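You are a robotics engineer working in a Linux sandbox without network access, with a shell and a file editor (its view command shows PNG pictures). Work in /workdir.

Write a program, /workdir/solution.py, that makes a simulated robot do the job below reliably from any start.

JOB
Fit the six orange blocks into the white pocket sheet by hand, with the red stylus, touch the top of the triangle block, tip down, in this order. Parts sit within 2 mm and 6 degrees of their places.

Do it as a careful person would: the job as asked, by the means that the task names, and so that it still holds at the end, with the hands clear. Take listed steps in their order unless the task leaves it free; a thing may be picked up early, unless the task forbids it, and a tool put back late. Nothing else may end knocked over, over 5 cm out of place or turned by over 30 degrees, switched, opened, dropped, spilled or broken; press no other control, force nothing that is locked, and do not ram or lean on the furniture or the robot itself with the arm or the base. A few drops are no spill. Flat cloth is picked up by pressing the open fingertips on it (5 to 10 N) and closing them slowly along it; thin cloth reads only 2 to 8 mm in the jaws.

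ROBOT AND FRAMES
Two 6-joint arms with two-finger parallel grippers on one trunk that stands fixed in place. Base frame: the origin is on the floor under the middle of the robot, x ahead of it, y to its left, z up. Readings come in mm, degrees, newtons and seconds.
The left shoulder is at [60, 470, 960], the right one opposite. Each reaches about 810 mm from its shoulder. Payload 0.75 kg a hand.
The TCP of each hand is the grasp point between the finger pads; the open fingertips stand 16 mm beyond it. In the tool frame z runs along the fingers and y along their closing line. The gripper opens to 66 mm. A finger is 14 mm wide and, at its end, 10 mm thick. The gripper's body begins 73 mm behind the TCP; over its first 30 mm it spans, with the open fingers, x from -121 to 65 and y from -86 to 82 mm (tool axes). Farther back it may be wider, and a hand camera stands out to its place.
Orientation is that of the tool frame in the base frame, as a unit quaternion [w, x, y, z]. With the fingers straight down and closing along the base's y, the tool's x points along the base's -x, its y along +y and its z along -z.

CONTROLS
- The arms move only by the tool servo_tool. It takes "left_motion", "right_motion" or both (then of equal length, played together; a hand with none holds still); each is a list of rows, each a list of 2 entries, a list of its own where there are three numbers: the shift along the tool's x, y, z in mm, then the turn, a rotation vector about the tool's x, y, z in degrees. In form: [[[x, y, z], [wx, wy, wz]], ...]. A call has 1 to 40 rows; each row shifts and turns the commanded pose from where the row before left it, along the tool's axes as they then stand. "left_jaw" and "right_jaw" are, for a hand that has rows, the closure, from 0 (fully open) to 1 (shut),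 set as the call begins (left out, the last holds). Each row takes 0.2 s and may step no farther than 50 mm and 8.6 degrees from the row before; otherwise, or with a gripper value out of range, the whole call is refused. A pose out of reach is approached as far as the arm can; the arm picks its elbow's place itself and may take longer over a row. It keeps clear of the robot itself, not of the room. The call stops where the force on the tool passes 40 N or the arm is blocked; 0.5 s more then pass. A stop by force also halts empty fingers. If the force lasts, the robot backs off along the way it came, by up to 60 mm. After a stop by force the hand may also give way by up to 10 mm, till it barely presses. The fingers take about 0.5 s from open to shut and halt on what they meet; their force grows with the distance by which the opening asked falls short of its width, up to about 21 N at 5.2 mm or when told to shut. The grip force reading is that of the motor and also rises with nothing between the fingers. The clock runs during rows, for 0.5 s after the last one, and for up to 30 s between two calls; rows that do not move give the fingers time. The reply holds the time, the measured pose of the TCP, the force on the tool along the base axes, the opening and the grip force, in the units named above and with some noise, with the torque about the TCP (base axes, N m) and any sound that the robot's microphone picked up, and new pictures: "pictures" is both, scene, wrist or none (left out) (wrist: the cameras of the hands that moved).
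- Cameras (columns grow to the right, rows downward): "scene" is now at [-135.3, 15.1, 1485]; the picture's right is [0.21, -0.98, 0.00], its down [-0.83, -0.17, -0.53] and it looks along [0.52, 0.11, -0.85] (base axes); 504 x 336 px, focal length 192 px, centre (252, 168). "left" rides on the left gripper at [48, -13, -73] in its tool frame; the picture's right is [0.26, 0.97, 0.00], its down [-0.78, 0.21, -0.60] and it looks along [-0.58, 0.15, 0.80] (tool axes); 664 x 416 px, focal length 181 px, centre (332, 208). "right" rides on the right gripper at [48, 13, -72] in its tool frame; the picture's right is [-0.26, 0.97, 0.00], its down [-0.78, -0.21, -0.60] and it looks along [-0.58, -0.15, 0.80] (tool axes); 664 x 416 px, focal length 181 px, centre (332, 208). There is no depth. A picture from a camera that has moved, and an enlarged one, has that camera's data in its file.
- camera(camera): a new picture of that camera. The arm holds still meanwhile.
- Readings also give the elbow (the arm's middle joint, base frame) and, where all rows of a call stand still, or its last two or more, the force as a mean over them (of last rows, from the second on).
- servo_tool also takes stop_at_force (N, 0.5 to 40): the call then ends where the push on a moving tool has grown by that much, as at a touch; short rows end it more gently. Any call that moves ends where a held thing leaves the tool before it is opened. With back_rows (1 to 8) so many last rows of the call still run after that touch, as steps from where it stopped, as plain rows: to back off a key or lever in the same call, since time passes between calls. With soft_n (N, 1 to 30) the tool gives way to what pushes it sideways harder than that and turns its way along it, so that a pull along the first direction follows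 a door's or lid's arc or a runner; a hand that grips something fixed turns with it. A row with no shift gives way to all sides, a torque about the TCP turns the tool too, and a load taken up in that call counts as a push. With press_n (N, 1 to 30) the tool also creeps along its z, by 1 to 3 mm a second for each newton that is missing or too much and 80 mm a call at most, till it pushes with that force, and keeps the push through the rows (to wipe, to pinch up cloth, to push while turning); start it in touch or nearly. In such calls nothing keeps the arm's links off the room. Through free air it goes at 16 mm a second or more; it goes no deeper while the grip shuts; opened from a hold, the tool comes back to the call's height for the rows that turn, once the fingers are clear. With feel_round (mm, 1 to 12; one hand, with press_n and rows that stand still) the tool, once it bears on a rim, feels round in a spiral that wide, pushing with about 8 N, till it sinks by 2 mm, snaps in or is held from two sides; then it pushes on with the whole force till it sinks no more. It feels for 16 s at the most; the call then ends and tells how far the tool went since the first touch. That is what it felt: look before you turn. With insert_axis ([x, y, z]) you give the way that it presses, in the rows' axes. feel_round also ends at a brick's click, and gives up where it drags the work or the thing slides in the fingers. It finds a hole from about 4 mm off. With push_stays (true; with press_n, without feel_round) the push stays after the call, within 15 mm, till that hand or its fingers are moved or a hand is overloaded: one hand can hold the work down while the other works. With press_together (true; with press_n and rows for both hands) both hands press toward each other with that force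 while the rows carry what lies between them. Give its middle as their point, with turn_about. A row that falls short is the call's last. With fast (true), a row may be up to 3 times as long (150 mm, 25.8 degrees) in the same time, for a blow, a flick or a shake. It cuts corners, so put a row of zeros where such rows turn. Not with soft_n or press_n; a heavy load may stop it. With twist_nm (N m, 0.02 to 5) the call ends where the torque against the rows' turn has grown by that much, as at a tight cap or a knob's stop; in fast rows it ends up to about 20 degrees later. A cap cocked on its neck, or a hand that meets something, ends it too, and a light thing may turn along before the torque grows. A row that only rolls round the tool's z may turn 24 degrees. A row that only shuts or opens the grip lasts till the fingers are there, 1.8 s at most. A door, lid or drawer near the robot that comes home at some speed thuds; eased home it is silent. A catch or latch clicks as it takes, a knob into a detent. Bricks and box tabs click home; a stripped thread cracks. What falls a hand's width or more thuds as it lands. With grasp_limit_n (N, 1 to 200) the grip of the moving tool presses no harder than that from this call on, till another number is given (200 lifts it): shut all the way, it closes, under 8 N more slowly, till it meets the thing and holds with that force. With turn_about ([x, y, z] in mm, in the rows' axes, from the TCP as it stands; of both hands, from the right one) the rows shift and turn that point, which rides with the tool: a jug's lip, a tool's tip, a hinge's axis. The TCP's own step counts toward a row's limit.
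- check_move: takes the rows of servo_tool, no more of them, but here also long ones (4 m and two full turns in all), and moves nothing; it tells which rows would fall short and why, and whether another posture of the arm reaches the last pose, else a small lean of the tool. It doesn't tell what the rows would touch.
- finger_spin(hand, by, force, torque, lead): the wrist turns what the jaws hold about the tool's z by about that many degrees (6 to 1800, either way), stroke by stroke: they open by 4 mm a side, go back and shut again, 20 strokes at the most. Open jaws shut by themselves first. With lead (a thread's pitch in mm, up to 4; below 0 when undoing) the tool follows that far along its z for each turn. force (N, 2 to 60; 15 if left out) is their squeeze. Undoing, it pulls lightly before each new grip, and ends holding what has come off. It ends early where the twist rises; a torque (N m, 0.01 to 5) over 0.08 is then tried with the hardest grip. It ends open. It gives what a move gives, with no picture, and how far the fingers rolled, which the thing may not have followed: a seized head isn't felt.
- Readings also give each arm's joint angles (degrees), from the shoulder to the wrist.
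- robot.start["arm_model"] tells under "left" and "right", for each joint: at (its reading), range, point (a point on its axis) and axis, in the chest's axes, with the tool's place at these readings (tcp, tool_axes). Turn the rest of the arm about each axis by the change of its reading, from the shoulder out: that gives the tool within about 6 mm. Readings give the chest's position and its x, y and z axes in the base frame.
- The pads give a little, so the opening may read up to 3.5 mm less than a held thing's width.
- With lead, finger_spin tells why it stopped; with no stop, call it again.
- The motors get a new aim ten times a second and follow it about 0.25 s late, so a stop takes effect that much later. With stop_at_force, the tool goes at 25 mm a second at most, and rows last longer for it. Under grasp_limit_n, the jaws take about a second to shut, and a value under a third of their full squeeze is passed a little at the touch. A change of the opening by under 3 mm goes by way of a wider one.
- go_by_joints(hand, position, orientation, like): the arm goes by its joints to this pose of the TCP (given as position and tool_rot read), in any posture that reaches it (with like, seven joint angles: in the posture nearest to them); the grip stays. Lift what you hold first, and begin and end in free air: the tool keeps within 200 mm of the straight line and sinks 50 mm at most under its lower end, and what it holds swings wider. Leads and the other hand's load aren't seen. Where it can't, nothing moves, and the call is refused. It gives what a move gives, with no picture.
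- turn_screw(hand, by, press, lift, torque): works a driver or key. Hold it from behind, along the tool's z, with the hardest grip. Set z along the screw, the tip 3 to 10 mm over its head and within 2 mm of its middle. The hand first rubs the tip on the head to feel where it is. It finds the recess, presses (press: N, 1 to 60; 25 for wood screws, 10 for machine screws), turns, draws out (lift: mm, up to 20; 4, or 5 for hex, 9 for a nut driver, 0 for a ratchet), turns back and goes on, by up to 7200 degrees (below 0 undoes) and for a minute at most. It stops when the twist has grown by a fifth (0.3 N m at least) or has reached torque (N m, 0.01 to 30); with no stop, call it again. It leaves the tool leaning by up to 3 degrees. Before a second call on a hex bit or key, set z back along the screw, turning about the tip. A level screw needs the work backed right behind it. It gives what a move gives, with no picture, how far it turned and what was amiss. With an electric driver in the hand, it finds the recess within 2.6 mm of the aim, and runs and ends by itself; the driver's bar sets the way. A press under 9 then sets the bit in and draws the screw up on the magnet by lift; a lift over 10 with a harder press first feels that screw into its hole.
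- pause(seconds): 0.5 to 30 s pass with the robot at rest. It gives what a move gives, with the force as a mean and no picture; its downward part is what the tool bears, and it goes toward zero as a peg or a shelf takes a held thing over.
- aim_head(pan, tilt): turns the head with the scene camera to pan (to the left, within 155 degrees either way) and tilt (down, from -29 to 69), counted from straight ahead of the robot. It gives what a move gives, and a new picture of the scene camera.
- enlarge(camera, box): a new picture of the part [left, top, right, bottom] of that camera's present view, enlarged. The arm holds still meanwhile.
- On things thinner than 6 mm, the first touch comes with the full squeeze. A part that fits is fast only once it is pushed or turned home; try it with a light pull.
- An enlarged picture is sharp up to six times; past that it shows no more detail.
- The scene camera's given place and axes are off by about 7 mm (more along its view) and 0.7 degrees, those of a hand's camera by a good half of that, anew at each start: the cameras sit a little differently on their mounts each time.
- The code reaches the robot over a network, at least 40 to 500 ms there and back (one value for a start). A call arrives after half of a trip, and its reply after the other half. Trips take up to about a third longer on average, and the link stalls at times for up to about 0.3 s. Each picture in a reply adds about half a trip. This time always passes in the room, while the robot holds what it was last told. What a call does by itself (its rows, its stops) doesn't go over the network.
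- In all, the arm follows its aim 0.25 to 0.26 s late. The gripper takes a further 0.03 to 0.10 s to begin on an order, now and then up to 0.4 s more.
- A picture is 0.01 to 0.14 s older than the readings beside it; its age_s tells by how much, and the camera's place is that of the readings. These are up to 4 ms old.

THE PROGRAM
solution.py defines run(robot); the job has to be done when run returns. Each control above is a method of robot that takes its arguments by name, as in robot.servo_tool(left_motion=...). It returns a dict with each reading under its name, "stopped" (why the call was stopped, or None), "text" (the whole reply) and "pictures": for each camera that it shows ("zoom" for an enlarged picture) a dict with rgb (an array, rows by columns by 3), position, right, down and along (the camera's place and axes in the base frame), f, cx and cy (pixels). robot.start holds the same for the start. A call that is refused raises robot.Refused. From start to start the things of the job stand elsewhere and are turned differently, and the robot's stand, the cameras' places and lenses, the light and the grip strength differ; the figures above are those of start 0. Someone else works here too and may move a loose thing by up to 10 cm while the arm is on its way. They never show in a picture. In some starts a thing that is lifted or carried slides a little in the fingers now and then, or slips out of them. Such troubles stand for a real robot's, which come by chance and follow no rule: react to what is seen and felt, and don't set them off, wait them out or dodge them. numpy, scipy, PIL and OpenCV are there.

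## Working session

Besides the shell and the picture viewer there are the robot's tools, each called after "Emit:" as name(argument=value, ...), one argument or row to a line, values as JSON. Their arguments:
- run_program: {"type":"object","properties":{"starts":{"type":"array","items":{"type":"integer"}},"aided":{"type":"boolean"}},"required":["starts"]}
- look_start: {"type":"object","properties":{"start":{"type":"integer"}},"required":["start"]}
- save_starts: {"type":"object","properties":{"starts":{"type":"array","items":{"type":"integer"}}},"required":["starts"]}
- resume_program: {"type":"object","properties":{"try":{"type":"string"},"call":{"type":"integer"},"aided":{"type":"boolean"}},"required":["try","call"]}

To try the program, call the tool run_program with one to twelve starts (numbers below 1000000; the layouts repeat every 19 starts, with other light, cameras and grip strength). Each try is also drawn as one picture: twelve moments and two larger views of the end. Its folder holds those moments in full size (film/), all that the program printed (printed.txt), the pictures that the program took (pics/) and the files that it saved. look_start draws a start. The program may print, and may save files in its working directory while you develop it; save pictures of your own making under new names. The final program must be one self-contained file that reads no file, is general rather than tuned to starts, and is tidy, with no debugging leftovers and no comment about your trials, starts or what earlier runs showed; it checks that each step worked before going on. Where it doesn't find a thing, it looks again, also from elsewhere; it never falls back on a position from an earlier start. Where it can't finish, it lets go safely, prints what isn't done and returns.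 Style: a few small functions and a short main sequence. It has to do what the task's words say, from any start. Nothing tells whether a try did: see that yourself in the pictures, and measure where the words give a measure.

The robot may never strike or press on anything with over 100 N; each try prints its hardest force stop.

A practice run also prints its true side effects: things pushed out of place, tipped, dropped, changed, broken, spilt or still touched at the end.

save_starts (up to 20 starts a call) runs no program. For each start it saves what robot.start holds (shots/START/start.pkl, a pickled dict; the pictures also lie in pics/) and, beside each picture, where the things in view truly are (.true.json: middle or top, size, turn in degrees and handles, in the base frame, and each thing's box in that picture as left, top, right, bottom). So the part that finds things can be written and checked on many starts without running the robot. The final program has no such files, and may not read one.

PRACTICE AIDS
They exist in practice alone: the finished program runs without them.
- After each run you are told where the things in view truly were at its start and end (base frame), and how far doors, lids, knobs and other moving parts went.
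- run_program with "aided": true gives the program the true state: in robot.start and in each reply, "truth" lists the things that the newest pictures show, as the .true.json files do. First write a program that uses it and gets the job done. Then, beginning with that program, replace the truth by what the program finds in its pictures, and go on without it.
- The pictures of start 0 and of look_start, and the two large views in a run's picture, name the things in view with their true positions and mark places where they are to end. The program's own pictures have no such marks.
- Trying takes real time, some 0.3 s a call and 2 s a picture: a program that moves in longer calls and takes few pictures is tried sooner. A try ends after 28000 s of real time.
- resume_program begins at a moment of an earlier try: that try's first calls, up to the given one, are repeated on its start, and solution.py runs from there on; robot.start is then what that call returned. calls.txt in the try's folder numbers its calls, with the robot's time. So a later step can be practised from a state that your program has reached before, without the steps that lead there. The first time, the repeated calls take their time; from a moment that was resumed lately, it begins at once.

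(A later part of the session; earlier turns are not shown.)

```bash
cd /workdir; cat dev/p1_geometry.py | sed -n 1,201p; cat dev/p5_plan.py
```

```text
"""Fit six blocks into the pocket sheet, then touch the triangle block with the stylus.

Lengths are in mm and angles in radians. A pose is a 4 x 4 matrix. Things are found by
fitting their outlines to the pictures; the sheet also serves to calibrate each arm.
"""
import itertools
from collections import namedtuple

import cv2
import numpy as np
from numpy.linalg import inv, norm
from scipy.ndimage import gaussian_filter1d, map_coordinates
from scipy.spatial.transform import Rotation

DEG = np.pi / 180


class Trouble(Exception):
    """A step did not work."""


# ---------------------------------------------------------------- geometry

def frame(shift=(0, 0, 0), turn=(0, 0, 0)):
    pose = np.eye(4)
    pose[:3, :3] = cv2.Rodrigues(np.array(turn, float))[0]
    pose[:3, 3] = shift
    return pose


def flat(x, y, z, yaw=0.0):
    return frame((x, y, z), (0, 0, yaw))


def about_y(angle):
    return frame(turn=(0, angle, 0))


def step(six):
    return frame(six[:3], six[3:])


def twist(pose):
    return np.r_[pose[:3, 3], Rotation.from_matrix(pose[:3, :3]).as_rotvec()]


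def carry(pose, points):
    return np.asarray(points, float) @ pose[:3, :3].T + pose[:3, 3]


def raised(pose, height):
    return flat(0, 0, height) @ pose


def heading(pose):
    return np.arctan2(pose[1, 0], pose[0, 0])


def lean(pose):
    return np.arccos(min(1.0, pose[2, 2]))


def upright(pose):
    return pose is not None and lean(pose) < 10 * DEG


def levelled(pose):
    return flat(*pose[:3, 3], heading(pose))


def spread(x, y, z, roll, pitch, yaw):
    """Covariance of a pose, from its deviations in mm and degrees."""
    return np.diag(np.square([x, y, z, roll * DEG, pitch * DEG, yaw * DEG]))


def arc(radius, count, first=0.0, last=None):
    angles = np.linspace(first, last or first + 2 * np.pi, count, endpoint=bool(last))
    return radius * np.c_[np.cos(angles), np.sin(angles)]


def rectangle(width, depth):
    return np.array([[-1, -1], [1, -1], [1, 1], [-1, 1]]) * [width / 2, depth / 2]


def ball(centre, radius):
    return centre + radius * np.vstack([np.eye(3), -np.eye(3)])


def lattice(xs, ys, zs, pitch=14):
    axes = [np.linspace(a, b, int(np.ceil((b - a) / pitch)) + 1) for a, b in (xs, ys, zs)]
    return np.stack(np.meshgrid(*axes), -1).reshape(-1, 3)


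def at_height(outline, z):
    return np.c_[outline, np.full(len(outline), float(z))]


def normals(outline):
    sides = np.roll(outline, -1, 0) - outline
    return sides[:, ::-1] * [1, -1] / norm(sides, axis=1)[:, None]


def grown(outline, by):
    after = normals(outline)
    before = np.roll(after, 1, 0)
    return outline + by * (after + before) / (1 + (after * before).sum(1))[:, None]


def outside(outline, points):
    """How far points lie outside a convex outline (below 0 inside)."""
    out = normals(outline)
    return (points[:, :2] @ out.T - (outline * out).sum(1)).max(1)


def joined(parts):
    return tuple(np.vstack(part) for part in zip(*parts))


def along(starts, ends, pitch):
    """Evenly spaced points on segments, with the segments' directions."""
    lengths = norm(ends - starts, axis=1)
    counts = np.round(lengths / pitch).astype(int)
    index = np.repeat(np.arange(len(counts)), counts)
    share = (np.arange(len(index)) - (np.cumsum(counts) - counts)[index] + 0.5) / counts[index]
    sides = (ends - starts)[index]
    return starts[index] + share[:, None] * sides, sides / lengths[index, None]


def around(ring, pitch):
    return along(ring, np.roll(ring, -1, 0), pitch)


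# ---------------------------------------------------------------- the things

# A block: its outline, its pocket in the sheet, its symmetry, the lines (in degrees) to grip it along
# (those that meet a flat side, and less firm ones between corners), and the sides that it can stand on.
Shape = namedtuple("Shape", "outline pocket folds firm_grips corner_grips sides")
SHAPES = {
    "square": Shape(rectangle(34, 34), flat(-70, -36, 0, -33 * DEG), 4, (0, 90), (), (270,)),
    "diamond": Shape(arc(1, 4) * [25, 15.5], flat(-70, 36, 0, 52 * DEG), 2, (58.2, 121.8), (0,), (58.2,)),
    "trapezoid": Shape(np.array([[-22, -12.5], [22, -12.5], [12, 12.5], [-12, 12.5]]),
                       flat(0, -36, 0, 28 * DEG), 1, (21.8, 90, 158.2), (), (21.8, 90, 270)),
    "semicircle": Shape(arc(22, 17, 0, np.pi) - [0, 9.5],
                        flat(70, 36, 0, -38 * DEG), 1, (90,), (11, 169), (90, 270)),
    "pentagon": Shape(arc(21, 5, np.pi / 2), flat(70, -36, 0, 92 * DEG), 5, range(18, 180, 36), (), (270,)),
    "triangle": Shape(arc(23.5, 3, np.pi / 2), flat(0, 36, 0, 24 * DEG), 3, (30, 90, 150), (), (270,)),
}
BLOCK_HEIGHT, BEVEL = 18.0, 0.6
SHEET, SHEET_WHITE, SHEET_HEIGHT = rectangle(220, 210), rectangle(211.8, 201.8), 12.0
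MARKERS = [rectangle(25.8, 25.8) + corner for corner in rectangle(176, 168)]
POCKET_DEPTH, POCKET_PLAY, CHAMFER = 6.0, 0.5, 1.05
TRAY, TRAY_FLOOR, TRAY_RIM = rectangle(200, 150), 4.0, 9.0
TRAY_SIDES = [rectangle(200, 8) + [0, 71 * side] for side in (-1, 1)]
TRAY_SIDES += [rectangle(8, 150) + [96 * side, 0] for side in (-1, 1)]
# The stylus and its stand both have their origin at the stylus's tip.
STYLUS_WIDTH, STYLUS_LENGTH = 12.5, 100.0
STAND_RADIUS, STAND_FLOOR, TUBE_RADIUS, BORE_RADIUS, TUBE_HEIGHT = 24.0, 8.0, 12.1, 7.5, 37.0
# The stylus as it lies, in a level frame on the ground below its middle.
LYING = frame((-STYLUS_LENGTH / 2, 0, STYLUS_WIDTH / 2), (0, np.pi / 2, 0))
# The case behind the sheet, the knobs on it and the gear beside it: outline and height.
KEEP_OUT = [(rectangle(700, 500) + [-20, 407], 95), (rectangle(700, 400) + [-20, 420], 125),
            (rectangle(700, 400) + [670, 370], 40)]
# The plate that the arms stand on: outline and top, in the base frame.
ROBOT_PLATE, ROBOT_PLATE_TOP = rectangle(358, 1400), 833.0
USUAL_TABLE_HEIGHT = 750.0
# In the tool frame: the middle of the fingertips as they are seen, and of the pads' ends, which grip.
FINGER_TIP, PAD_END = np.array([3.5, 0.0, 16.0]), np.array([0.0, 0.0, 16.0])


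def block_corners(name, sunk=0.0):
    """Corners of the part of a block that stands above the given height."""
    outline = SHAPES[name].outline
    inner = grown(outline, -BEVEL)
    return np.vstack([at_height(inner, sunk), at_height(outline, sunk + BEVEL),
                      at_height(outline, BLOCK_HEIGHT - BEVEL), at_height(inner, BLOCK_HEIGHT)])


def tipped_corners(name, side):
    """Corners of a block that stands on the side facing so many degrees round, its faces along x."""
    stance = frame(turn=(np.pi / 2, 0, 0)) @ flat(0, 0, -BLOCK_HEIGHT / 2, (270 - side) * DEG)
    corners = carry(stance, block_corners(name))
    return corners - [0, 0, corners[:, 2].min()]


def rings(*radii_and_heights):
    return np.vstack([at_height(arc(radius, 24), z) for radius, z in radii_and_heights])


def stylus_corners(standing=False):
    """Corners of the red part of the stylus; in the stand, of the part that shows."""
    radius = STYLUS_WIDTH / 2
    lower = [(radius, TUBE_HEIGHT - 2)] if standing else [(3.2, 6.5), (radius, 17)]
    return rings(*lower, (radius, STYLUS_LENGTH - 1), (radius - 1, STYLUS_LENGTH))


def finger_corners(gap, side):
    """Corners of a wedge-shaped finger, in the tool frame."""
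    corners = [(-1.5, 0, 16), (8.5, 0, 16), (-1.5, 2.2, 16), (8.5, 2.2, 16), (-22, 5, -39), (30, 5, -39),
               (-22, 27, -39), (21, 27, -39), (27, 28, -47), (24, 28, -56),
               (-16, 5, -69), (20, 5, -69), (-16, 30, -69), (16, 30, -69)]
    return np.add(corners, [0, gap / 2, 0]) * [1, side, 1]


# ---------------------------------------------------------------- planning

# The gripper's rail, camera, bracket and wrist, as points in the tool frame.
BODY = np.vstack([lattice((-24, 24), (-80, 80), (-101, -73)),
                  lattice((-36, 36), (-42, 42), (-101, -73)),
                  lattice((37, 65), (-27, 27), (-86, -60)),
                  lattice((-121, -51), (-26, 26), (-136, -80)),
                  lattice((-35, 35), (-35, 35), (-200, -115), 24)])
MARGINS = (0.5, 2, 3.5, 5, 8, 16)
GRIP_HEIGHT = POCKET_DEPTH + 3
# How high a block may stand that is on its side, or that is not made out.
TIPPED_HEIGHT = 45
# A block that stands on a side is set down leaning on one edge by so many degrees, to fall flat.
TOPPLING_SLANTS = (51, 47, 42)
# A hand that is tilted farther than this from the vertical does not see the sheet under it.
BLIND_TILT = 72 * DEG
# How many degrees the hand is tilted and turned askew, and how much higher than usual it grips.
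EASY_LEANS = [(tilt, 0, 0) for tilt in range(-8, 33, 8)]
BOLD_LEANS = [(tilt, askew, higher) for tilt in range(-16, 49, 8) for askew in (0, -10, 10)
              for higher in (-4.5, 0, 2.5) if higher + abs(tilt) / 8 <= 5]
# The stages of planning: the leans, whether by a relay, and the cost that is low enough to stop at.
STAGES = [(EASY_LEANS, False, 6), (EASY_LEANS, True, 16), (BOLD_LEANS, False, 16), (BOLD_LEANS, True, np.inf)]

# A grasp: the tool's pose in the thing's frame, the thing's width in the jaws, and a cost.
Grasp = namedtuple("Grasp", "arm pose width cost")
# A transfer: take the thing with this grasp and opening, and bring it to this pose.
# If it is relayed, the thing only waits there for another grasp.
Transfer = namedtuple("Transfer", "cost name grasp opening target relayed")
# An attempt that was made at a thing: with which arm, and the tool's pose at the grasp.
Attempt = namedtuple("Attempt", "name arm tool")


def finger_points(gap, spare=0):
    """Points that the fingers pass between this gap and one that is wider by the spare.
    They are 14 by 10 mm at their ends and widen farther back."""
    layers = []
    for back in (0, 4, 8, 13, 19, 26, 34, 44, 55, 70, 85):
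        taper = min(back, 55)
        xs = np.linspace(min(-7, -3.5 - 0.36 * taper), 7 + 0.48 * taper, 4)
        ys = gap / 2 + np.linspace(0, spare / 2 + max(10, 4 + 0.43 * taper), 4)
        layers += itertools.product(xs, np.r_[ys, -ys], [16 - back])
    return np.array(layers)


def obstacles(room, without):
    """Everything to keep clear of: its pose, its outline and its height above the table."""
    things = [(np.eye(4), ROBOT_PLATE, ROBOT_PLATE_TOP - min(room.table, USUAL_TABLE_HEIGHT)),
              (room.sheet, SHEET, SHEET_HEIGHT), *((room.case, *part) for part in KEEP_OUT)]
    things += [(frame(middle), arc(radius + 3, 12), TIPPED_HEIGHT)
               for middle, radius in room.strays if room.vacant(middle)]
    if room.tray is not None:
        things += [(room.tray, TRAY, TRAY_FLOOR)] + [(room.tray, side, TRAY_RIM) for side in TRAY_SIDES]
    if room.stand is not None:
        things.append((room.stand, arc(STAND_RADIUS + 1, 12), STAND_FLOOR))
        things.append((room.stand, arc(TUBE_RADIUS + 1, 12), STAND_FLOOR + TUBE_HEIGHT))
        if without != "stylus":
            things.append((room.stand, arc(BORE_RADIUS + 2, 12), STAND_FLOOR + STYLUS_LENGTH))
    for name, pose in room.blocks().items():
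        outline, height = SHAPES[name].outline, BLOCK_HEIGHT
        if name in room.tipped:
            outline, height = rectangle(50, BLOCK_HEIGHT), TIPPED_HEIGHT
        if name != without:
            things.append((pose, outline, pose[2, 3] + height - room.table))
    return things


class Ground:
    """Height maps of the obstacles, one for each margin by which they are widened."""

    def __init__(self, room, without=None, tallest=255):
        self.origin, self.attempts = np.array([0, -700, room.table]), room.attempts
        self.lift = 55 if without == "stylus" else 25
        self.maps = {margin: np.zeros((1400, 1000), np.uint8) for margin in MARGINS}
        things = [thing for thing in obstacles(room, without) if thing[2] <= tallest]
        for pose, outline, height in sorted(things, key=lambda thing: thing[2]):
            for margin, heights in self.maps.items():
                corners = carry(pose, at_height(grown(outline, margin), 0)) - self.origin
                cv2.fillConvexPoly(heights, np.int32(corners[:, :2].round()), round(height))

    def headroom(self, poses, points, margin):
        """For each pose, the least height of these points above what is under them."""
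        x, y, z = np.moveaxis(poses[:, :3, :3] @ points.T + (poses[:, :3, 3] - self.origin)[..., None], 1, 0)
        return (z - self.maps[margin][np.int32(y + 0.5).clip(0, 1399), np.int32(x + 0.5).clip(0, 999)]).min(1)

    def resting(self, stylus):
        """The pose of a stylus that lies at about this one, as low as the ground lets it."""
        x, y, _ = stylus[:3, 2]
        base = flat(*carry(stylus, [0, 0, STYLUS_LENGTH / 2]), np.arctan2(y, x))
        poses = np.array([base @ about_y(slope * DEG) @ LYING for slope in range(-20, 21)])
        heights = self.headroom(poses, lattice((0, 0), (0, 0), (0, STYLUS_LENGTH), 2), 0.5)
        return raised(poses[heights.argmax()], STYLUS_WIDTH / 2 - heights.max())

    def repeats(self, grasp, pose):
        """A cost for grasps like those tried at the same place before, so that others get their turn."""
        gaps = [twist(inv(tool) @ pose @ grasp.pose) for _, arm, tool in self.attempts if arm is grasp.arm]
        return 3 * sum(norm(gap[:3]) < 10 and norm(gap[3:]) < 12 * DEG for gap in gaps)

    def costs(self, grasp, poses, spare):
        """How awkward a grasp is on a thing at these poses; infinite out of reach or in a clash."""
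        tools, arm = np.reshape(poses, (-1, 4, 4)) @ grasp.pose, grasp.arm
        costs = np.full(len(tools), np.inf)
        fine = arm.reaches(tools) & arm.reaches(raised(tools, self.lift))
        if fine.any():
            tools, fingers = tools[fine], finger_points(grasp.width, spare)
            clashes = np.array([self.headroom(tools, fingers, margin) < 0.7 for margin in MARGINS[:4]])
            _, _, elbow, _, bend, spin = arm.posture(tools).T / DEG
            awkward = ((35 - elbow).clip(0) / 8) ** 2 + ((28 - bend).clip(0) / 8) ** 2 + abs(spin) / 200
            blocked = clashes[0] | (self.headroom(tools, BODY, 8) < 8)
            costs[fine] = np.where(blocked, np.inf, grasp.cost + awkward + 1.5 * clashes.sum(0))
        return costs


def block_grasps(name, arms, leans):
    """Grasps along each grip line, with the hand tilted about that line.
    Between corners a block is easily squeezed out, so those are a last resort."""
    shape, grasps = SHAPES[name], []
    lines = [(angle, 0) for angle in shape.firm_grips] + [(angle, 24) for angle in shape.corner_grips]
    for (angle, cost), flip in itertools.product(lines, (-90, 90)):
        turn = flat(0, 0, 0, (angle + flip) * DEG)
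        x, y, _ = carry(inv(turn), at_height(shape.outline, 0)).T
        contacts = x[y > y.max() - 0.1], x[y < y.min() + 0.1]
        middle = (max(map(min, contacts)) + min(map(max, contacts))) / 2
        for arm, (tilt, askew, higher) in itertools.product(arms, leans):
            height = GRIP_HEIGHT + higher + 7 * abs(np.sin(tilt * DEG))
            tips = flat(middle, (y.max() + y.min()) / 2, height, askew * DEG)
            pose = turn @ tips @ pointing(tilt * DEG) @ frame(-PAD_END)
            grasps.append(Grasp(arm, pose, np.ptp(y), cost + higher + (tilt / 16) ** 2 + abs(askew) / 2))
    return grasps


def stylus_holds(standing):
    """Tilt to the stylus's axis, height along it, how far the fingertips pass the axis, and a cost."""
    if standing:
        return [(tilt, height, 8, ((tilt - 36) / 24) ** 2)
                for tilt in range(24, 77, 4) for height in range(48, 85, 12)]
    return [(tilt, height, min(4, (low - 7 * abs(np.cos(tilt * DEG))) / np.sin(tilt * DEG)),
             ((tilt - 72) / 24) ** 2 + 5.2 - low)
            for tilt in range(54, 127, 8) for height in range(24, 85, 12) for low in (5.2, 2.7)]


def stylus_grasps(room, ground):
    """Each hold twice: from the side that is easiest now, and from above as the stylus lies."""
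    spins, grasps = turned(np.eye(4), 60), []
    for arm, (tilt, height, depth, cost) in itertools.product(room.arms, stylus_holds(upright(room.stylus))):
        pose = frame((0, 0, height)) @ pointing(tilt * DEG) @ frame([0, 0, depth] - PAD_END)
        grasp = Grasp(arm, pose, STYLUS_WIDTH, cost + abs(height - 64) / 30)
        spin = spins[ground.costs(grasp, room.stylus @ spins, 7).argmin()]
        grasps += [grasp, grasp._replace(pose=spin @ pose)]
    return grasps


def taking(ground, grasp, pose):
    """The cost of taking a thing with this grasp, and the opening to do it with."""
    cost, spare = min((ground.costs(grasp, pose, 14)[0], 14), (ground.costs(grasp, pose, 7)[0] + 2, 7))
    return cost + ground.repeats(grasp, pose), grasp.width + spare


def easiest(ground, grasp, poses, extra=0):
    """The least cost of setting a thing down at one of these poses, and that pose."""
    costs = ground.costs(grasp, poses, 10) + extra
    return costs.min(), poses[costs.argmin()]


def finishing(room, ground, name, grasp):
    """The cost of doing with a held thing what the job asks, and the pose to bring it to."""
    if name != "stylus":
        return easiest(ground, grasp, turned(room.pocket(name), SHAPES[name].folds))
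    tops, slants = turned(raised(room.pocket("triangle"), BLOCK_HEIGHT), 60), np.array([0, 12, -12])
    tops = np.vstack([tops @ frame(turn=slant * DEG * grasp.pose[:3, 1]) for slant in slants])
    blind = (tops @ grasp.pose)[:, 2, 2] > -np.cos(BLIND_TILT)
    cost, target = easiest(ground, grasp, tops, np.where(blind, np.inf, np.repeat(abs(slants) / 2, 60)))
    return cost + easiest(ground, grasp, turned(room.stand, 60))[0], target


def turned(pose, count):
    return np.array([pose @ flat(0, 0, 0, 2 * np.pi * k / count) for k in range(count)])


def free_spots(room, ground, outline):
    """Poses on the sheet's margins, beside it and on the tray where there is room for this outline."""
    spots = [room.sheet @ flat(x, y, 0) for x in (-35, 35) for y in (-78, 78)]
    spots += [room.sheet @ flat(-175, y, -SHEET_HEIGHT) for y in (-30, 30)]
    if room.tray is not None:
        spots += [room.tray @ frame(point) for point in lattice((-64, 64), (-39, 39), (TRAY_FLOOR,) * 2, 40)]
    spots = np.vstack([turned(spot, 18) for spot in spots])
    return spots[ground.headroom(spots, around(at_height(outline, 0), 4)[0], 8) > -2]


def cheapest(options):
    return min((option for option in options if option and option.cost < np.inf),
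               key=lambda option: option.cost, default=None)


def onward_costs(room, ground, name, grasps, spots):
    """For each spot, the cost of letting a thing wait there and finishing with a second grasp.
    Where no such grasp will do, it may still be handed on once more."""
    finals = np.array([finishing(room, ground, name, grasp)[0] for grasp in grasps])
    costs = np.min([final + ground.costs(grasp, spots, 14).clip(0, 30)
                    for final, grasp in zip(finals, grasps) if final <= finals.min() + 4], axis=0)
    earlier = sum(attempt.name == name for attempt in room.attempts)
    return costs + norm((spots - room.sheet)[:, :2, 3], axis=1) / 500 + 4 * (1 + earlier)


def transfers(room, name, leans, relayed):
    """Ways to finish with a thing, or to bring it to a spot from where a second grasp can do that."""
    ground, pose = Ground(room, name), room.loose.get(name, room.stylus)
    grasps = stylus_grasps(room, ground) if name == "stylus" else block_grasps(name, room.arms, leans)
    if relayed:
        spots = (free_spots(room, ground, rectangle(STYLUS_LENGTH, 40)) @ LYING if name == "stylus"
                 else free_spots(room, ground, SHAPES[name].outline))
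        if not len(spots):
            return
        onward = onward_costs(room, ground, name, grasps, spots)
        if name == "stylus":
            spots, onward = np.vstack([turned(spot, 20) for spot in spots]), np.repeat(onward, 20)
    for grasp in grasps:
        cost, opening = taking(ground, grasp, pose)
        if cost < np.inf:
            rest, target = (easiest(ground, grasp, spots, onward) if relayed
                            else finishing(room, ground, name, grasp))
            yield Transfer(cost + rest, name, grasp, opening, target, relayed)


def topplings(room, name):
    """Ways to take a block that stands on a side by its faces, and to topple it at a low free spot."""
    ground, corners = Ground(room, name), room.corners(name)
    top = corners[corners[:, 2] > corners[:, 2].max() - 1].mean(0)
    spots = free_spots(room, ground, rectangle(48, 60))
    for arm, flip, tilt in itertools.product(room.arms, (0, np.pi), range(-16, 41, 8)):
        pose = flat(*top - [0, 0, 7], flip) @ pointing(tilt * DEG) @ frame(-PAD_END)
        grasp = Grasp(arm, pose, BLOCK_HEIGHT, (tilt / 16) ** 2)
        cost, opening = taking(ground, grasp, room.loose[name])
        for slant in TOPPLING_SLANTS if cost < np.inf and len(spots) else ():
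            leaning = frame((0, 15, 4), (slant * DEG, 0, 0)) @ flat(0, BLOCK_HEIGHT / 2, 0)
            rest, target = easiest(ground, grasp, spots @ leaning, spots[:, 2, 3] - room.table)
            yield Transfer(cost + rest + TOPPLING_SLANTS[0] - slant, name, grasp, opening, target, True)


def plan(room):
    """The easiest next transfer; relays and bold grasps are weighed only while nothing is easy."""
    names, stages = [name for name in room.loose if name not in room.tipped], STAGES
    best = cheapest(option for name in room.tipped for option in topplings(room, name))
    if len(room.seated) == len(SHAPES) and room.stylus is not None:
        names, stages = ["stylus"], STAGES[:1 if upright(room.stylus) else 2]
    for leans, relayed, enough in stages:
        options = [option for name in names for option in transfers(room, name, leans, relayed)]
        best = cheapest(options + [best])
        if best and best.cost < enough:
            break
    if best is None:
        raise Trouble("nothing that is left can be seen and reached")
    return best
```

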